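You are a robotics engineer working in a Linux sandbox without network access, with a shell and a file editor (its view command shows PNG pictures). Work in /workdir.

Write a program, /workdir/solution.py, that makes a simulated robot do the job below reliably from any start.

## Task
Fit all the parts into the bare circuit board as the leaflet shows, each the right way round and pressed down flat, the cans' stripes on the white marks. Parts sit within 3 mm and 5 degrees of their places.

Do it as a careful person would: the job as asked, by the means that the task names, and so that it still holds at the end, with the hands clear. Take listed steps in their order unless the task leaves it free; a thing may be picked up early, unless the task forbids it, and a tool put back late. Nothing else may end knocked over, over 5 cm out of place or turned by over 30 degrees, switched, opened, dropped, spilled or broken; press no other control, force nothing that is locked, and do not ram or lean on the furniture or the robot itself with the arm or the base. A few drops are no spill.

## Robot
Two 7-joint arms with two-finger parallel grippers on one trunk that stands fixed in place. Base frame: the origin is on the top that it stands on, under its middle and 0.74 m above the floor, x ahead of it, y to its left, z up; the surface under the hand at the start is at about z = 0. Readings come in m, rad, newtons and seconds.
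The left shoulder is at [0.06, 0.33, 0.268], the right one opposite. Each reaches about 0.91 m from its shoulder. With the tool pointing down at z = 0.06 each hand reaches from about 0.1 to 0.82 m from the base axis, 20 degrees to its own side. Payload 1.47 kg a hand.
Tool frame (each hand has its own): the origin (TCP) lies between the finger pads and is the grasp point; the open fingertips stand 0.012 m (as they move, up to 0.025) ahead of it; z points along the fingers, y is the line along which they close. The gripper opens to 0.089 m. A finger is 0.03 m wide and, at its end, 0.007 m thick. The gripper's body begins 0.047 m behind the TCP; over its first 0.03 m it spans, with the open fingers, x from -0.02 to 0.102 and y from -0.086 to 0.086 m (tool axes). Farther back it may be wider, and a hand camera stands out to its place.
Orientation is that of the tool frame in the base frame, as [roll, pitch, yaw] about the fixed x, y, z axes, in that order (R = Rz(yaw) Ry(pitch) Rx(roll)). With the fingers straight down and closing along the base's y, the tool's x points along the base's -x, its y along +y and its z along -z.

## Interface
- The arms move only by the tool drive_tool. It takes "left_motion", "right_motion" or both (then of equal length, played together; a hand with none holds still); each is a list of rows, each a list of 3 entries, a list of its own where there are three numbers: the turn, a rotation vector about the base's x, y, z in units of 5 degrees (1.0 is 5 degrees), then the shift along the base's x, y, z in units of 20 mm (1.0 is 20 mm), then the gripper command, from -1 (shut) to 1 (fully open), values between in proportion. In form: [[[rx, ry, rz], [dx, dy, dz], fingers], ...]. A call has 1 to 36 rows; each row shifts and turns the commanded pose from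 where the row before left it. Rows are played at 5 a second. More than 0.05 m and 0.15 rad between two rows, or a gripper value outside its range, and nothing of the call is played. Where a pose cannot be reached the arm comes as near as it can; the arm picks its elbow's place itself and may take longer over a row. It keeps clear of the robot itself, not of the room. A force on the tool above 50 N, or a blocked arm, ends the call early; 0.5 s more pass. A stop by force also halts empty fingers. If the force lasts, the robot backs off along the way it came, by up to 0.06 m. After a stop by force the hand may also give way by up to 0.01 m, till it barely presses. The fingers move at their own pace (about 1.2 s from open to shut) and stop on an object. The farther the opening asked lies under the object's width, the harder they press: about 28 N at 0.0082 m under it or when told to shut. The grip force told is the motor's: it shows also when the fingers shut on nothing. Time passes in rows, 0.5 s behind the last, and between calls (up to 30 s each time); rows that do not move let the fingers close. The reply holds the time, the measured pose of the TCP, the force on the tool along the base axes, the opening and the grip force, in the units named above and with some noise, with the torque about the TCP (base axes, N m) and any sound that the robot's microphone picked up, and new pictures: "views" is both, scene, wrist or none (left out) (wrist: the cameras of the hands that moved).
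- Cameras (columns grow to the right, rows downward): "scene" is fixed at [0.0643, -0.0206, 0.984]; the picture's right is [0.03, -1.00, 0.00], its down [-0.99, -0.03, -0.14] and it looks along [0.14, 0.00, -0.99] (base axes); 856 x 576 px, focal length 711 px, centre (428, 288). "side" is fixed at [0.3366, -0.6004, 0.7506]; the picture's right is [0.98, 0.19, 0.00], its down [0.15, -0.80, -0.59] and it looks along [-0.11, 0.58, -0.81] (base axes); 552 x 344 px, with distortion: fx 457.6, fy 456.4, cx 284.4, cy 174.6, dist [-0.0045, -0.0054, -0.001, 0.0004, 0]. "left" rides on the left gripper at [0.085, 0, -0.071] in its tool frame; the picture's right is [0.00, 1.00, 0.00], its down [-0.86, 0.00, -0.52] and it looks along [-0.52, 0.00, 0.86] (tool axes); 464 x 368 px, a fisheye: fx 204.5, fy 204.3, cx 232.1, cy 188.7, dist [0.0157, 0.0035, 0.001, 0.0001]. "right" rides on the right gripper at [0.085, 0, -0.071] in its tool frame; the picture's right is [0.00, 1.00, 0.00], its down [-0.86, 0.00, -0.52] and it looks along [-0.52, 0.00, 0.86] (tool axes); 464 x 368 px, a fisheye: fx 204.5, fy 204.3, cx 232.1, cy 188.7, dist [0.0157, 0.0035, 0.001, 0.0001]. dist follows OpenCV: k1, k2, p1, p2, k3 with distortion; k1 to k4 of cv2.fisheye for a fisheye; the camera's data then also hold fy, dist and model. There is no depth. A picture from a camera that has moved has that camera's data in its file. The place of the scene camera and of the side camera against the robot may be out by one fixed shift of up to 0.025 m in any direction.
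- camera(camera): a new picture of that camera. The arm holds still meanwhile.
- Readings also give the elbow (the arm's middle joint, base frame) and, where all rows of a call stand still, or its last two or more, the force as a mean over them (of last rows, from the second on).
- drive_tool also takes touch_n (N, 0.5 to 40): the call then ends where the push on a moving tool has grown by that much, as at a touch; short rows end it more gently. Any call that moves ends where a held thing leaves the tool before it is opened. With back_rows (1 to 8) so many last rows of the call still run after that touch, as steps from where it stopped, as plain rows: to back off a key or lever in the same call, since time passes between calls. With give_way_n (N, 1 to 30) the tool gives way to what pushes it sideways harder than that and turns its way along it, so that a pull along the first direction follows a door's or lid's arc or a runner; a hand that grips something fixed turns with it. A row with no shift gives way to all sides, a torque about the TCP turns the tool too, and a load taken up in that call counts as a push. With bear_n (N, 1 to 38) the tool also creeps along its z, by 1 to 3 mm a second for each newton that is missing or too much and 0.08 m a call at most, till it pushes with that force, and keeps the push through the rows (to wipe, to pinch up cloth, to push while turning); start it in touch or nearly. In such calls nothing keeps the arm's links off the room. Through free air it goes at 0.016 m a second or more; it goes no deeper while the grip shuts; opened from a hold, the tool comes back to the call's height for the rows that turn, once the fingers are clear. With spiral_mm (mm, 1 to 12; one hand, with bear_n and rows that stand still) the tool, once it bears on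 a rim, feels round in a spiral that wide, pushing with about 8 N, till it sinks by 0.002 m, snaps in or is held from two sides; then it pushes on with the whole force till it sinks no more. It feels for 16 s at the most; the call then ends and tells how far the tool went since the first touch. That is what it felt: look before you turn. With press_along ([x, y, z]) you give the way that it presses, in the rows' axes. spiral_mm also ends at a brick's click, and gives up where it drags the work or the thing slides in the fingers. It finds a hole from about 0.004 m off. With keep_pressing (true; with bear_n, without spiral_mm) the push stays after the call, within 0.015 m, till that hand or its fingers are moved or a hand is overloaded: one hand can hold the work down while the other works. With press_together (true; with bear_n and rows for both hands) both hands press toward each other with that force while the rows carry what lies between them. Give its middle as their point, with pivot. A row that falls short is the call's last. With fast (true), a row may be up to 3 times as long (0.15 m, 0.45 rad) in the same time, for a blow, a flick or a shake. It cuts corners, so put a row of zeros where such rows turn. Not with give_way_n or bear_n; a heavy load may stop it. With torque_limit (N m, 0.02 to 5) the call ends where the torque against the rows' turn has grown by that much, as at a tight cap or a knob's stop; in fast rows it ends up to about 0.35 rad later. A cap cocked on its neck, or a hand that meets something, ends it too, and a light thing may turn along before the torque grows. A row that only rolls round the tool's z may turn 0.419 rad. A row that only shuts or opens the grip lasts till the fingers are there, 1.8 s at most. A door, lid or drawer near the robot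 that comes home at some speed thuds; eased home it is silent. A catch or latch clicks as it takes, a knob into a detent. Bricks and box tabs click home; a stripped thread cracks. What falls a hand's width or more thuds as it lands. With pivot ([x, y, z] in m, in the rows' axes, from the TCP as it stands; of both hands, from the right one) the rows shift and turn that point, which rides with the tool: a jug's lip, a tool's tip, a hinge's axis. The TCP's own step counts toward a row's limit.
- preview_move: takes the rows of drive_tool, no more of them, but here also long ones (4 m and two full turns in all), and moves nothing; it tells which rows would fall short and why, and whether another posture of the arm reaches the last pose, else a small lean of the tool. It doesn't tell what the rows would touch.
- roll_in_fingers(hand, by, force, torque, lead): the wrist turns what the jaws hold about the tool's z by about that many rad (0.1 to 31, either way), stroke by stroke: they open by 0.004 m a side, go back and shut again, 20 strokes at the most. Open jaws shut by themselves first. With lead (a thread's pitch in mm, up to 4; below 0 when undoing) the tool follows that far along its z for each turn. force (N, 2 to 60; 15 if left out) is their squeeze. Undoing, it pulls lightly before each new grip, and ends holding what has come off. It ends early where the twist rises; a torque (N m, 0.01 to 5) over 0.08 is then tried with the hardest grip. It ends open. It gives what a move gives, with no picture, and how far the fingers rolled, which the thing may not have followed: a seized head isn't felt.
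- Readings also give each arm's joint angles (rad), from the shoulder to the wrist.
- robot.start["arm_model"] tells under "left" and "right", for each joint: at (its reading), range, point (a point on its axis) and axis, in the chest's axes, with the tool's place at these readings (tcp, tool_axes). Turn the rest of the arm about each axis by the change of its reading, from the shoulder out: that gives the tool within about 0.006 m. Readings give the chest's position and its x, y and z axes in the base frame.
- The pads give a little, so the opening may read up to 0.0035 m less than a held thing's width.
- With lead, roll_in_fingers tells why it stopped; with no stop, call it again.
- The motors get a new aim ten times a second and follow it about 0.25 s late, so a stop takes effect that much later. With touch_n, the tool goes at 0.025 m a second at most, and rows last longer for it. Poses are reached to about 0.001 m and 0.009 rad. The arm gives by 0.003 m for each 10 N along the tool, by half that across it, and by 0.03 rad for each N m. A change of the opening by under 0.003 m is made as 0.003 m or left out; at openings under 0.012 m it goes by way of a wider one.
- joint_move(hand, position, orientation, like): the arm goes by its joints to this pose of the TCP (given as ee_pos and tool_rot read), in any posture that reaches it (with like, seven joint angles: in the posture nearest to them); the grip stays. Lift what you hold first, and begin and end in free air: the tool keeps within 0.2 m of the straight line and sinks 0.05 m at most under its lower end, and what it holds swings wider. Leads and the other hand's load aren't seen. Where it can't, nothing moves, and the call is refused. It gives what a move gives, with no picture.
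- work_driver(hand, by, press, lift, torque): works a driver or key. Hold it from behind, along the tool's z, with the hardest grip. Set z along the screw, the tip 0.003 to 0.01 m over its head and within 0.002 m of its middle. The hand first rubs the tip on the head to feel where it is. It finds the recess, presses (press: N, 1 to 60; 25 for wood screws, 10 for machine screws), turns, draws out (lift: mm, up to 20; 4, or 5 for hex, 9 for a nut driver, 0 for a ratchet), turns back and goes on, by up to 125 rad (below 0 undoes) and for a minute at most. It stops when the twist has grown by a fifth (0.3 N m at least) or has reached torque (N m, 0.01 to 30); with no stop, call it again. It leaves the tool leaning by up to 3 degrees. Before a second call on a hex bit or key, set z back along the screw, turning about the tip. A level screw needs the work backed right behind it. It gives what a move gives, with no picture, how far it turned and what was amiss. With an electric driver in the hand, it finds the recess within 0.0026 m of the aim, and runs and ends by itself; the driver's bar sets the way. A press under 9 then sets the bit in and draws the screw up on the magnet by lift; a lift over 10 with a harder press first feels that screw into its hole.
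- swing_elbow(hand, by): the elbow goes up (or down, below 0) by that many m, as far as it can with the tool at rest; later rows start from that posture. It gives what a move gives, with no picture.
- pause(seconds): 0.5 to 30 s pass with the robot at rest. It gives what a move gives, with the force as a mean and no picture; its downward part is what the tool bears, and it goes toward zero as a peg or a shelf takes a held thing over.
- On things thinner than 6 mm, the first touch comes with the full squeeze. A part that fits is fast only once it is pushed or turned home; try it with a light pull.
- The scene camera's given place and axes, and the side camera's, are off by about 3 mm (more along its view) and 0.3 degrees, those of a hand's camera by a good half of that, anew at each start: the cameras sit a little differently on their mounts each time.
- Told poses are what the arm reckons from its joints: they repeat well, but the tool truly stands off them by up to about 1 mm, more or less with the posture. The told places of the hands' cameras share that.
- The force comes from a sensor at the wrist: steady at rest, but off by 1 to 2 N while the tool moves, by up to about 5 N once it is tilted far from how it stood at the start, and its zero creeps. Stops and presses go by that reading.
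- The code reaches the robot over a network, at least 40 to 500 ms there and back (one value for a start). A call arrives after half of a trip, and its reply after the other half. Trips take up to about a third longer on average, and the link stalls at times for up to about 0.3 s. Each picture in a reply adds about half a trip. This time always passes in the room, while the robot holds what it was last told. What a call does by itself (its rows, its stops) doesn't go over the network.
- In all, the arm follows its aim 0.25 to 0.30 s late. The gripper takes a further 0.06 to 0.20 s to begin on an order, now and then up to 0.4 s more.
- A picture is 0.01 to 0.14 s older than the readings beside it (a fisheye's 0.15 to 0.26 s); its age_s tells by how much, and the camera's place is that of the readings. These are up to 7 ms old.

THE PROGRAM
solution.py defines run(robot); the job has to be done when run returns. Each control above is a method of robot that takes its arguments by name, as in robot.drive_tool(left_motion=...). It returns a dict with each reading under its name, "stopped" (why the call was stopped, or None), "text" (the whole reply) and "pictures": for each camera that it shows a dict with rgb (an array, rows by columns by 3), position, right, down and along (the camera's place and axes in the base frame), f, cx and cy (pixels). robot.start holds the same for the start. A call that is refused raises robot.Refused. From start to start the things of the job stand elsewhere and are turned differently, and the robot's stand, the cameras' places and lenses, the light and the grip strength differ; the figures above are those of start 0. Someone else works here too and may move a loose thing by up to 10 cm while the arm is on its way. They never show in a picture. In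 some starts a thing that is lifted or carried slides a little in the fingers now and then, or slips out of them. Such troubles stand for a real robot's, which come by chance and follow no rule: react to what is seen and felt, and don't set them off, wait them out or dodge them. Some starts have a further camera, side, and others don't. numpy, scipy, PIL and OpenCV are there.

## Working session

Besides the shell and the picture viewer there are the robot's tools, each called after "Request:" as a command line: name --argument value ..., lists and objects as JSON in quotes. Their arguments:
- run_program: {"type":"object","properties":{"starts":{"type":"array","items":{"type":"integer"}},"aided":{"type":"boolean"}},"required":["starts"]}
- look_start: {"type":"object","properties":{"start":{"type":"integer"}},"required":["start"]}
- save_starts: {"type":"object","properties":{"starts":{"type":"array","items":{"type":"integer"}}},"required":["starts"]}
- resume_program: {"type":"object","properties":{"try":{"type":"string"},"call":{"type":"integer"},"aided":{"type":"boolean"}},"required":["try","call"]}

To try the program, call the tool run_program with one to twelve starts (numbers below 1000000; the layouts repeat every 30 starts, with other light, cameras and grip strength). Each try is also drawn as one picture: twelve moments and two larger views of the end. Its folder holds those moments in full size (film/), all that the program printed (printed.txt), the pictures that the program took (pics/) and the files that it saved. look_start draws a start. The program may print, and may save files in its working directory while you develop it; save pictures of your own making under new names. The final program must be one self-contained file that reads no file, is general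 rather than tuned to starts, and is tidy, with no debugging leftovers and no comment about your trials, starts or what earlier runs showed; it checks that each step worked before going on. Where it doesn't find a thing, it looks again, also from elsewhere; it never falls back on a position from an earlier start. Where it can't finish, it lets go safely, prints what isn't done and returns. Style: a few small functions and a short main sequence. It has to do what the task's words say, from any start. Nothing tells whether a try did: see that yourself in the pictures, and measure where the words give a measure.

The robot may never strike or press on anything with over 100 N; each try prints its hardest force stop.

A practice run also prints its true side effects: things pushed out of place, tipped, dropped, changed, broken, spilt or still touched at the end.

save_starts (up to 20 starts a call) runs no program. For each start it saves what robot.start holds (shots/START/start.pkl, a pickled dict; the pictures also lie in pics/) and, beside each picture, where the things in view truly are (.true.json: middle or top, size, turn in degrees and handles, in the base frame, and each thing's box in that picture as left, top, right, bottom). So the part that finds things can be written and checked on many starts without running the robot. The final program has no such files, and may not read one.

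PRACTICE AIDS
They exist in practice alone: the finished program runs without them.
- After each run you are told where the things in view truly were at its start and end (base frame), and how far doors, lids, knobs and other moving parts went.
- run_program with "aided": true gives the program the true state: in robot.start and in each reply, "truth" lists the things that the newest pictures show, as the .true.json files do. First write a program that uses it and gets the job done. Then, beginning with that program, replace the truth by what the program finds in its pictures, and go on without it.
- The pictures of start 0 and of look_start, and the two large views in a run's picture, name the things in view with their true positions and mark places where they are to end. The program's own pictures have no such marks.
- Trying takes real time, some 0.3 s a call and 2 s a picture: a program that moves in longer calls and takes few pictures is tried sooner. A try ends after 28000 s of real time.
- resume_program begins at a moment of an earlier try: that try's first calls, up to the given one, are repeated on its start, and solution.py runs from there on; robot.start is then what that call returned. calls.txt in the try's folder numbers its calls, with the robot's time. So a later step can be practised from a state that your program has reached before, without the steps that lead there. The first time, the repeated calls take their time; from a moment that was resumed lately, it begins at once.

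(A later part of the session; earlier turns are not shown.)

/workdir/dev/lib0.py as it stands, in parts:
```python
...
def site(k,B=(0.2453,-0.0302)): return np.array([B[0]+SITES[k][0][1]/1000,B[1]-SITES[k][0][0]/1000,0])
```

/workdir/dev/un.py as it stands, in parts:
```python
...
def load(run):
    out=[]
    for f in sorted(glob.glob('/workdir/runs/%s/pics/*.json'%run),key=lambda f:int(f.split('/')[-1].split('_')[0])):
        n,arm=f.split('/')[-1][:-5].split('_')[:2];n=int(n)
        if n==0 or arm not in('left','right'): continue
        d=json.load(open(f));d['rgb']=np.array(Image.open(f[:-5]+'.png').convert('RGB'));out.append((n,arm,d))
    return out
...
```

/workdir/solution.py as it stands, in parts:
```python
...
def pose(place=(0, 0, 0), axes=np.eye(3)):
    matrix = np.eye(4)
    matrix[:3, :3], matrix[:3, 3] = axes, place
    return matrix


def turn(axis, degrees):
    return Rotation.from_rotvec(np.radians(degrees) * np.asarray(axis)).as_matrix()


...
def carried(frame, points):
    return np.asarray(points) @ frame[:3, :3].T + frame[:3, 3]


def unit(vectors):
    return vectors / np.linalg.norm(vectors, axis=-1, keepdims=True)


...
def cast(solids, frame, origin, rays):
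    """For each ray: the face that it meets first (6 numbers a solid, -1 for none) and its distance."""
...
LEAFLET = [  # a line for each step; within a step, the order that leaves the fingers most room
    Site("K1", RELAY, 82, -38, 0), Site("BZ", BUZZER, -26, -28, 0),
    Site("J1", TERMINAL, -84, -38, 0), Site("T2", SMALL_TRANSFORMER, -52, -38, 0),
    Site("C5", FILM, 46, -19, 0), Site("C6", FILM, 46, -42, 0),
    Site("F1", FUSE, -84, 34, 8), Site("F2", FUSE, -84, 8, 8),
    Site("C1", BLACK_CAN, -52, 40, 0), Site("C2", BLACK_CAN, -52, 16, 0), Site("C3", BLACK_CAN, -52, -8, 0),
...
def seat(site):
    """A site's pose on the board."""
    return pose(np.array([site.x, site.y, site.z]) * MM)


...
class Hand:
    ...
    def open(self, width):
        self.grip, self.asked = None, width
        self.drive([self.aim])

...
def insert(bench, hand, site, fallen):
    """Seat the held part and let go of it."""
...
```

View /workdir/v/end070.png

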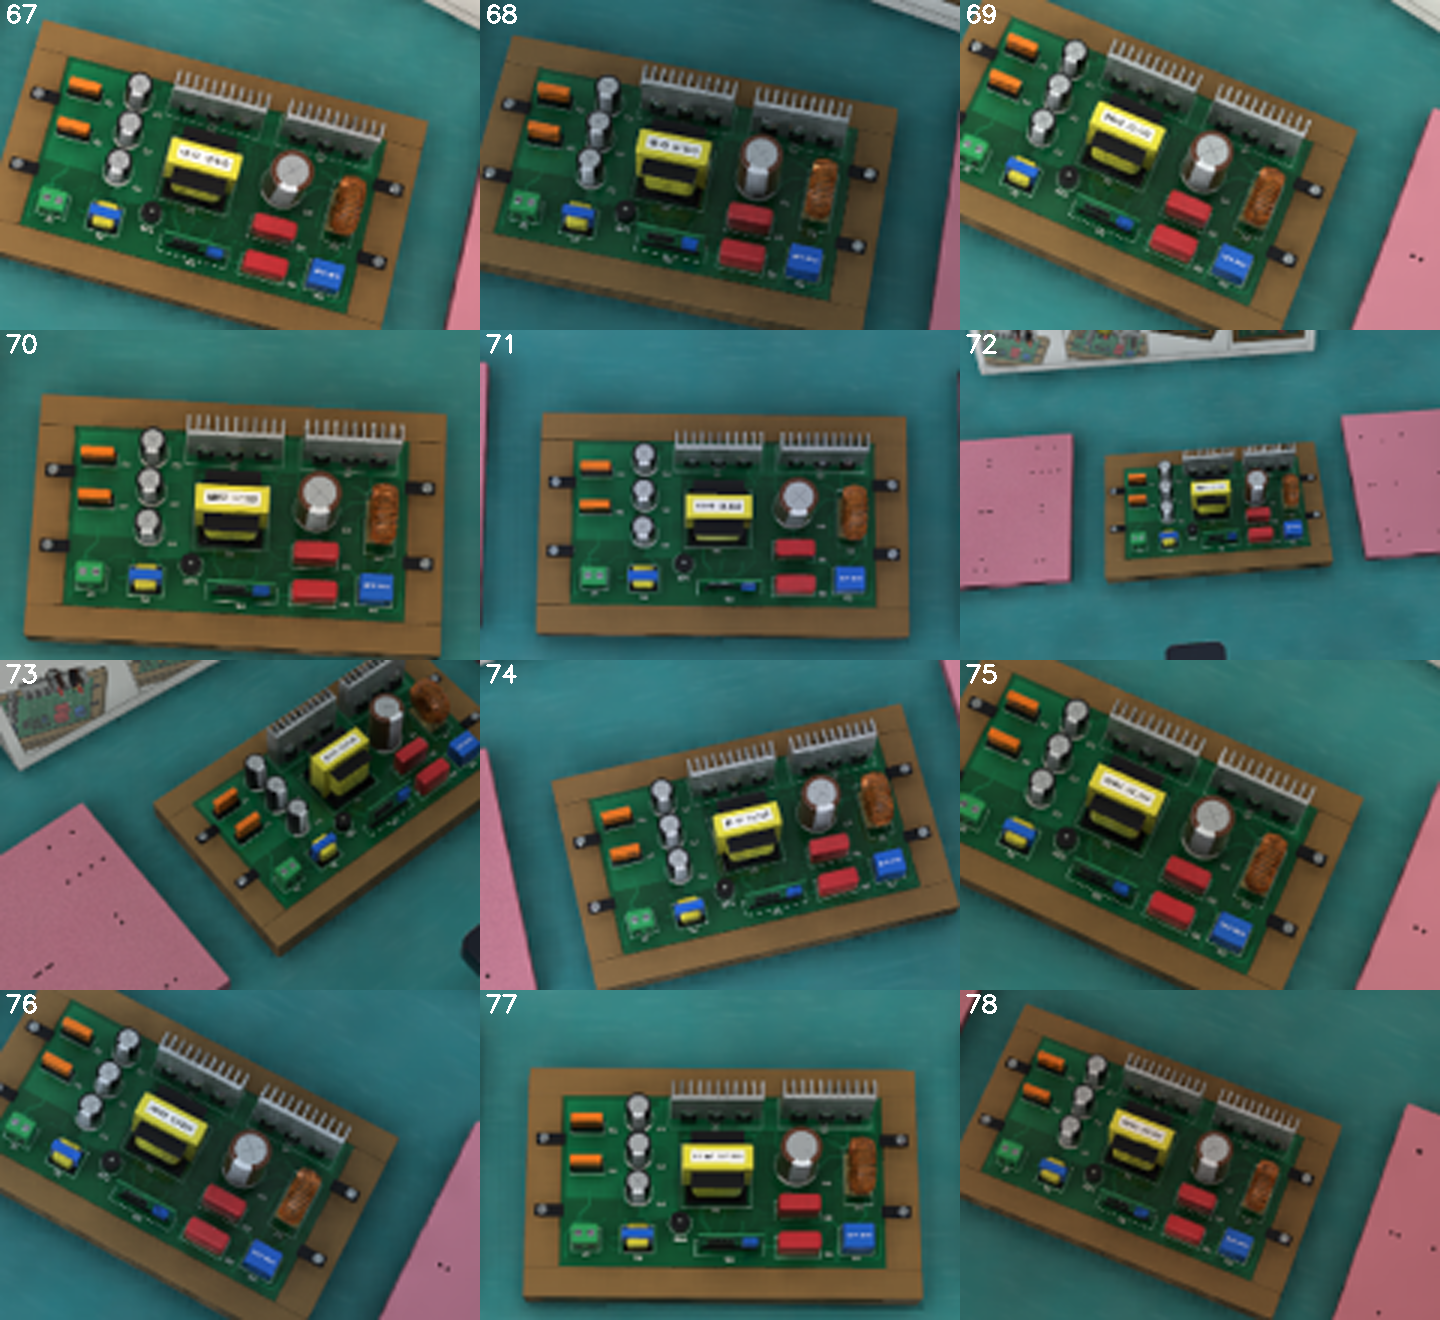

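```bash
cd /workdir && md5sum solution.py runs/070_start78/solution.py && sed -n 1,140p src/a_kit.py; cat runs/070_start74/pics/*scene.json | head -c 700; ls runs/070_start74/pics | grep scene | head
```

```text
50b8f016da4d5d31b37cc7c6a95065d1  solution.py
50b8f016da4d5d31b37cc7c6a95065d1  runs/070_start78/solution.py
"""Fit the parts into the circuit board in the leaflet's order, guided by the hand cameras.

Lengths are in metres, except in the drawings of the kit, which are in millimetres. A part's
frame has x to its right, y to its back and z up, from the middle of its pins on its underside;
the board's frame has the same axes, from the middle of its top.
"""
import contextlib
import copy
import functools
import itertools
from collections import namedtuple

import cv2
import numpy as np
from scipy.ndimage import gaussian_filter
from scipy.optimize import least_squares
from scipy.spatial import ConvexHull
from scipy.spatial.transform import Rotation

MM = 0.001
X, Y, Z = np.eye(3)
HUB = np.array([0.27, 0, 0.13])  # a place for the tool in easy reach of both hands, and above all parts
SHOULDERS = {1: np.array([0.06, 0.33]), -1: np.array([0.06, -0.33])}
FEET = [*SHOULDERS.values(), np.zeros(2)]  # where the two arms and the trunk stand on the bench


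# ---------------------------------------------------------------- poses

def pose(place=(0, 0, 0), axes=np.eye(3)):
    matrix = np.eye(4)
    matrix[:3, :3], matrix[:3, 3] = axes, place
    return matrix


def turn(axis, degrees):
    return Rotation.from_rotvec(np.radians(degrees) * np.asarray(axis)).as_matrix()


def turn_between(start, end):
    return Rotation.from_matrix(end[:3, :3] @ start[:3, :3].T).as_rotvec()


def nudged(frame, step, about=None):
    """The frame shifted by step[:3] and turned by step[3:] about a point, by default its origin."""
    about = frame[:3, 3] if about is None else about
    axes = Rotation.from_rotvec(step[3:]).as_matrix()
    return pose(about + step[:3] - axes @ about, axes) @ frame


def carried(frame, points):
    return np.asarray(points) @ frame[:3, :3].T + frame[:3, 3]


def unit(vectors):
    return vectors / np.linalg.norm(vectors, axis=-1, keepdims=True)


def degrees_between(start, end):
    return np.degrees(np.linalg.norm(turn_between(start, end)))


def is_near(frame, other, distance, degrees):
    return np.linalg.norm((frame - other)[:3, 3]) < distance and degrees_between(frame, other) < degrees


def righting(up):
    """The least turn that brings a direction upright."""
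    return Rotation.align_vectors([Z], [up])[0]


inverse = np.linalg.inv


# ---------------------------------------------------------------- the kit

Solid = namedtuple("Solid", "material normals offsets faces corners")
MATERIALS = dict(black=(36, 36, 39), metal=(175, 177, 182), blue=(32, 80, 155), yellow=(185, 175, 62),
                 green=(45, 115, 72), red=(150, 42, 48), orange=(175, 92, 33), brown=(88, 64, 58),
                 copper=(122, 72, 37), tan=(140, 128, 80), shaded=(85, 85, 88), lettering=(105, 130, 180),
                 hollow=(24, 35, 30))
SIGHTS = np.array([turn(Z, 137.5 * n) @ turn(Y, np.degrees(np.arccos(z))) @ Z
                   for n, z in enumerate(np.linspace(-0.995, 0.995, 200))])
PIN = 6 * MM


def prism(material, outline, low, high, axis=2):
    """A convex solid: an anticlockwise outline drawn out along an axis. Round sides are one face."""
    outline = np.array(outline, float)
    count = len(outline)
    sides = unit((np.roll(outline, -1, 0) - outline) @ [[0, -1], [1, 0]])
    normals = np.vstack([np.c_[sides, np.zeros(count)], -Z, Z])
    offsets = np.r_[(sides * outline).sum(1), -low, high]
    faces = np.r_[np.arange(count) * (count == 4), 4, 5]
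    corners = np.array([(*point, height) for point in outline for height in (low, high)])
    return Solid(material, np.roll(normals, axis + 1, 1), offsets * MM, faces, np.roll(corners, axis + 1, 1) * MM)


def box(material, x, y, z):
    """A box; each side is given as a range, or as a width about the middle."""
    (x0, x1), (y0, y1) = (side if isinstance(side, tuple) else (-side / 2, side / 2) for side in (x, y))
    return prism(material, [(x0, y0), (x1, y0), (x1, y1), (x0, y1)], *z)


def arc(radius, degrees=range(0, 360, 15), middle=(0, 0)):
    return middle + radius * np.c_[np.cos(np.radians(degrees)), np.sin(np.radians(degrees))]


def can(material, radius, height):
    return [prism(material, arc(radius), 0, height),
            prism("metal", arc(0.8 * radius), height - 1, height + 0.1),
            prism("metal", arc(radius + 0.2, range(-122, -57, 16)), 0.11 * height, height - 0.3)]


def hull(corners):
    planes = np.unique(ConvexHull(corners).equations.round(6), axis=0)
    return Solid(None, planes[:, :3], -planes[:, 3], np.zeros(len(planes), int), corners)


def grown(solid, margin):
    return solid._replace(offsets=solid.offsets + margin)


def gaps(points, things):
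    """For each point: how far it lies outside the nearest of some things, each a convex solid and its pose."""
    return np.min([(carried(inverse(frame), points) @ solid.normals.T - solid.offsets).max(-1)
                   for solid, frame in things], axis=0)


def cast(solids, frame, origin, rays):
    """For each ray: the face that it meets first (6 numbers a solid, -1 for none) and its distance."""
    local = inverse(frame)
    origin, rays = carried(local, origin), (rays.reshape(-1, 3) @ local[:3, :3].T).astype(np.float32)
    face, depth = np.full(len(rays), -1), np.full(len(rays), np.inf, np.float32)
    for number, solid in enumerate(solids):
        slope = solid.normals.astype(np.float32) @ rays.T + 1e-9
        distance = (solid.offsets - solid.normals @ origin).astype(np.float32)[:, None] / slope
        entries = np.where(slope < 0, distance, 0)
        entry = entries.max(0)
        hit = np.flatnonzero((entry < np.where(slope > 0, distance, np.inf).min(0)) & (entry < depth) & (entry > 0))
        face[hit], depth[hit] = 6 * number + solid.faces[entries[:, hit].argmax(0)], entry[hit]
{"position": [-0.0398, 0.0585, 0.954], "right": [-0.228, -0.9737, 0.0], "down": [-0.9407, 0.2203, -0.2582], "along": [0.2514, -0.0589, -0.9661], "f": 702.3, "cx": 428.0, "cy": 288.0, "age_s": 0.05}000_scene.json
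000_scene.png
```

```bash
cd /workdir && sed -n 140,260p src/a_kit.py; grep -n "LEAFLET" -A22 src/c_board.py | head -60
```

```text
        face[hit], depth[hit] = 6 * number + solid.faces[entries[:, hit].argmax(0)], entry[hit]
    return face, depth


def facing_grid(middle, ahead, radius, step):
    """A square of points across a line of sight, set askew so that no edge runs along its rows."""
    across = turn(ahead, 27) @ unit(np.cross(ahead, np.eye(3)[np.abs(ahead).argmin()]))
    axes = np.array([across, np.cross(ahead, across)])
    ticks = np.arange(-radius, radius + step, step)
    return middle + np.dstack(np.meshgrid(ticks, ticks)) @ axes, axes


class Kind:
    """A kind of part: its body, its pins, and how far above its underside the fingertips go."""

    def __init__(self, name, body, pins, tip, pin_width=1.0, rolls=False):
        self.name, self.body, self.tip, self.rolls = name, body, tip * MM, rolls
        self.pins, self.pin_width = np.array([(x, y, 0) for x, y in pins]) * MM, pin_width * MM
        self.whole = body + [box("metal", (x - pin_width / 2, x + pin_width / 2), (y - 0.5, y + 0.5), (-PIN / MM, 0))
                             for x, y in pins]
        self.materials = sorted({solid.material for solid in body})
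        self.hull = hull(np.vstack([solid.corners for solid in body]))
        self.low, self.high = self.hull.corners.min(0), self.hull.corners.max(0)
        self.size, self.middle = self.high - self.low, (self.high + self.low) / 2
        self.radius = np.linalg.norm(self.hull.corners - self.middle, axis=1).max()

    def looks(self):
        """For each of the SIGHTS: evenly spread points of the body that show, their materials, and each one's area."""
        step = self.radius / 11
        materials = np.array([self.materials.index(solid.material) for solid in self.body] + [-1])
        points, shown = [], []
        for sight in SIGHTS:
            eye = self.middle + 0.15 * sight
            rays = unit(facing_grid(self.middle, -sight, self.radius, step)[0].reshape(-1, 3) - eye)
            face, depth = cast(self.body, pose(), eye, rays)
            order = np.argsort(depth)
            points.append(eye + rays[order] * np.minimum(depth[order], 0.15 + self.radius)[:, None])
            shown.append(materials[face[order] // 6])
        count = (np.array(shown) >= 0).sum(1).max()
        return np.array(points, np.float32)[:, :count], np.array(shown)[:, :count], (step / MM) ** 2

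    def rests(self):
        """The ways to rest on level ground, standing in holes first: which way is up, and the height of the middle."""
        shell, rests = hull(np.vstack([solid.corners for solid in self.whole])), []
        for height, *down in sorted(zip(shell.offsets - shell.normals @ self.middle, *shell.normals.T)):
            up = -np.array(down)
            stable = gaps(self.middle - height * up, [(shell, pose())]) < 0.4 * MM
            if stable and all(up @ old < 0.95 for old, _ in rests):
                rests.append((up, height))
        return [(Z, self.middle[2]), *rests]

    def twins(self):
        """The turns about the middle after which the body fills nearly the same room."""
        return [pose(self.middle - axes @ self.middle, axes) for axes in Rotation.create_group("O").as_matrix()
                if np.abs(np.abs(axes) @ self.size - self.size).max() < 2 * MM]


RELAY = Kind("relay", [box("blue", 19, 15.4, (0, 15.5)), box("lettering", 13, 2, (15, 15.6))],
             [(-6, 6), (7, 0), (-6, -6)], 3)
BUZZER = Kind("buzzer", [prism("black", arc(6), 0, 9.5), prism("metal", arc(1, range(0, 360, 45)), 9, 9.6)],
              [(-3.8, 0), (3.8, 0)], 2, rolls=True)
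SMALL_TRANSFORMER = Kind("small transformer", [
    box("black", 18, 16, (0, 3)), box("blue", 19, 6, (3, 18)), box("yellow", 12.5, 14.5, (4.5, 15))],
    [(0, 6), (-6, -6), (6, -6)], 4)
TERMINAL = Kind("terminal", [box("green", 16, 12, (0, 17))]
                + [prism("metal", arc(2.3, range(0, 360, 30), (x, 0)), 16, 17.1) for x in (-3.8, 3.8)]
                + [box("hollow", (x - 2.2, x + 2.2), (-6.1, -5), (2.8, 7.3)) for x in (-3.8, 3.8)],
                [(-3.8, 0), (3.8, 0)], 4)
FILM = Kind("film capacitor", [box("red", 24.8, 9.2, (0.6, 19))], [(-11, 0), (11, 0)], 5)
FUSE = Kind("fuse", [box("orange", 19, 5, (0, 10)), box("orange", 19, 6, (10, 12.5))],
            [(-4.6, 0), (4.6, 0)], 3.5, pin_width=5)
BLACK_CAN = Kind("black can", can("black", 8, 26.3), [(0, 3.75), (0, -3.75)], 10, rolls=True)
CARD = Kind("control card", [
    box("green", 40, 1.6, (3.5, 28)), box("black", 34, 4, (0, 3.5)),
    box("black", (-14, 2), (-3.5, -0.8), (12, 20)), box("blue", (7.5, 16.5), (-5, -0.8), (14.5, 23.5))],
    [(-15, 0), (-10, 0), (15, 0)], 16)
HEAT_SINK = Kind("heat sink", [box("metal", 56, (-3.5, -0.5), (0, 38))]
                 + [box("shaded", (x - 0.6, x + 0.6), (-0.5, 8.5), (0, 38)) for x in np.linspace(-27.4, 27.4, 11)]
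                 + [box("shaded", 54, (-0.5, -0.4), (0, 37.8))]
                 + [box("black", (x - 5, x + 5), (-8, -3.5), (4, 13)) for x in (-17, 0, 17)],
                 [(-24, 0), (24, 0), (0, -7)], 22)
BROWN_CAN = Kind("brown can", can("brown", 12.5, 39.3), [(0, 5), (0, -5)], 22, rolls=True)
INDUCTOR = Kind("inductor", [box("tan", 16, 26, (0, 2))]
                + [prism("copper", arc(r, middle=(0, 19.5)), -x, x, axis=0) for r, x in ((17.6, 4), (15.3, 7.2))],
                [(0, 10), (0, -10)], 15)
LARGE_TRANSFORMER = Kind("large transformer", [
    box("black", 36, 38, (0, 4)), box("yellow", 42, 15, (1.5, 42)), box("yellow", 29, 33, (10, 34)),
    box("black", 33, 35, (34, 35.5)), box("metal", 32, 9, (41, 42.1))],
    [(-10, 16), (10, 16), (-15, -16), (-5, -16), (5, -16), (15, -16)], 18)
STRIPED = (BLACK_CAN, BROWN_CAN)
KEYED = (RELAY, SMALL_TRANSFORMER, LARGE_TRANSFORMER)  # these look alike from front and back, but their pins don't

Site = namedtuple("Site", "name kind x y z")
LEAFLET = [  # a line for each step; within a step, the order that leaves the fingers most room
    Site("K1", RELAY, 82, -38, 0), Site("BZ", BUZZER, -26, -28, 0),
    Site("J1", TERMINAL, -84, -38, 0), Site("T2", SMALL_TRANSFORMER, -52, -38, 0),
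    Site("C5", FILM, 46, -19, 0), Site("C6", FILM, 46, -42, 0),
    Site("F1", FUSE, -84, 34, 8), Site("F2", FUSE, -84, 8, 8),
    Site("C1", BLACK_CAN, -52, 40, 0), Site("C2", BLACK_CAN, -52, 16, 0), Site("C3", BLACK_CAN, -52, -8, 0),
    Site("U1", CARD, 4, -42, 0),
    Site("Q1", HEAT_SINK, -4, 44, 0), Site("Q2", HEAT_SINK, 64, 44, 0),
    Site("C4", BROWN_CAN, 46, 10, 0), Site("L1", INDUCTOR, 84, 4, 0),
    Site("T1", LARGE_TRANSFORMER, -4, 3, 0)]
MAT_TOP, BOARD_TOP = 14 * MM, 20 * MM
BOARD_SIZE = (200 * MM, 110 * MM)
HOLDER = ([box(None, 242, 146, (-20, 0))]
          + [box(None, (x - 9, x + 9), (y - 4, y + 4), (0, 6)) for x in (-106, 106) for y in (-22, 24)]
          + [box(None, (-96, -72), (y - 4, y + 4), (0, 8)) for y in (8, 34)])


def seat(site):
    """A site's pose on the board."""
    return pose(np.array([site.x, site.y, site.z]) * MM)


PADS = np.vstack([carried(seat(site), site.kind.pins) for site in LEAFLET if not site.z])
```

```bash
cd /workdir && cat > dev/measure_t1.py <<'E'
import sys,glob,json,cv2,numpy as np
sys.path.insert(0,'/workdir')
import solution as S
from scipy.optimize import minimize
board=S.pose((0.245,-0.030,S.BOARD_TOP),S.turn(S.Z,-90))
def masks(im):
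    h=cv2.cvtColor(im,cv2.COLOR_BGR2HSV).astype(float); H,Sa,V=h.transpose(2,0,1)
    return dict(yellow=(H>22)&(H<40)&(Sa>90)&(V>70),red=((H>168)|(H<4))&(Sa>130)&(V>60),
                blue=(H>102)&(H<122)&(Sa>150)&(V>70),orange=(H>6)&(H<18)&(Sa>170)&(V>95))
for s in range(67,79):
    cam=json.load(open(f'runs/070_start{s}/pics/000_scene.json'))
    im=cv2.imread(glob.glob(f'runs/070_start{s}/film/11_*.png')[0])[:,23:617]
    U=4; k=U*400/576
    im=cv2.resize(im,None,fx=U,fy=U,interpolation=cv2.INTER_CUBIC); M=masks(im)
    R=np.array([cam['right'],cam['down'],cam['along']]); P=np.array(cam['position'])
    def proj(p,P):
        q=(p-P)@R.T; return k*(q[...,:2]/q[...,2:]*cam['f']+[cam['cx'],cam['cy']])
    def miss(site,frame,mat,P,shift):
        c=proj(S.carried(frame,site.kind.middle),P)+shift
        r=int(site.kind.radius/0.9*cam['f']*k*1.15)
        xs,ys=np.meshgrid(np.arange(int(c[0])-r,int(c[0])+r),np.arange(int(c[1])-r,int(c[1])+r))
        rays=S.unit(np.dstack([((xs+.5-shift[0])/k-cam['cx'])/cam['f'],((ys+.5-shift[1])/k-cam['cy'])/cam['f'],np.ones(xs.shape)])@R)
        face,_=S.cast(site.kind.body,frame,P,rays)
        want=np.array([b.material==mat for b in site.kind.body]+[False])[face//6].reshape(xs.shape)
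        return -(want*(2.*M[mat][ys,xs]-1)).sum()
    refs=[(t,m) for t in S.LEAFLET for kd,m in ((S.FILM,'red'),(S.RELAY,'blue'),(S.FUSE,'orange'),(S.SMALL_TRANSFORMER,'yellow')) if t.kind is kd]
    cost=lambda v:sum(miss(t,board@S.seat(t),m,P,np.array(v,float)) for t,m in refs)
    g=min(((a,b) for a in range(-72,73,8) for b in range(-72,73,8)),key=cost)
    g=np.array(min(((g[0]+a,g[1]+b) for a in range(-6,7) for b in range(-6,7)),key=cost),float)
    T=S.LEAFLET[-1]
    f=lambda v:miss(T,board@S.seat(T)@S.pose((v[0]*1e-3,v[1]*1e-3,0),S.turn(S.Z,v[2])),'yellow',P,g)
    v=minimize(f,[0,0,0],method='Nelder-Mead',options=dict(initial_simplex=[[-2,-2,-3],[4,0,0],[0,4,0],[0,0,7]],xatol=.05,fatol=1)).x
    print(s,'T1 off by %.1f, %.1f mm and %.1f deg'%tuple(v),'shift px',g/U)
E
timeout 550 python dev/measure_t1.py
```

```text
67 T1 off by -1.0, 0.2 mm and -0.1 deg shift px [ 5.25 -2.25]
68 T1 off by -0.7, 0.5 mm and 0.5 deg shift px [ 1.5  -3.75]
69 T1 off by -0.4, 0.6 mm and 0.2 deg shift px [ 1.   -2.25]
70 T1 off by -0.5, 0.5 mm and 0.5 deg shift px [-2.5  -3.75]
71 T1 off by -0.6, 0.2 mm and -0.1 deg shift px [2.5  4.25]
72 T1 off by -0.7, 0.7 mm and -0.8 deg shift px [-2.5  -2.25]
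73 T1 off by 0.1, 0.8 mm and -0.2 deg shift px [-4.5 -2.5]
74 T1 off by -0.7, 0.0 mm and -0.0 deg shift px [-0.25 -2.5 ]
75 T1 off by -0.4, 0.8 mm and 0.1 deg shift px [ 0.25 -2.75]
76 T1 off by -0.8, 0.3 mm and 0.6 deg shift px [-5.   -3.25]
77 T1 off by -0.8, 0.3 mm and 0.2 deg shift px [ 1.75 -5.25]
78 T1 off by -0.4, 0.5 mm and 0.5 deg shift px [ 0. -2.]
```

```bash
cd /workdir && md5sum solution.py dev/solution_070.py
```

```text
50b8f016da4d5d31b37cc7c6a95065d1  solution.py
50b8f016da4d5d31b37cc7c6a95065d1  dev/solution_070.py
```

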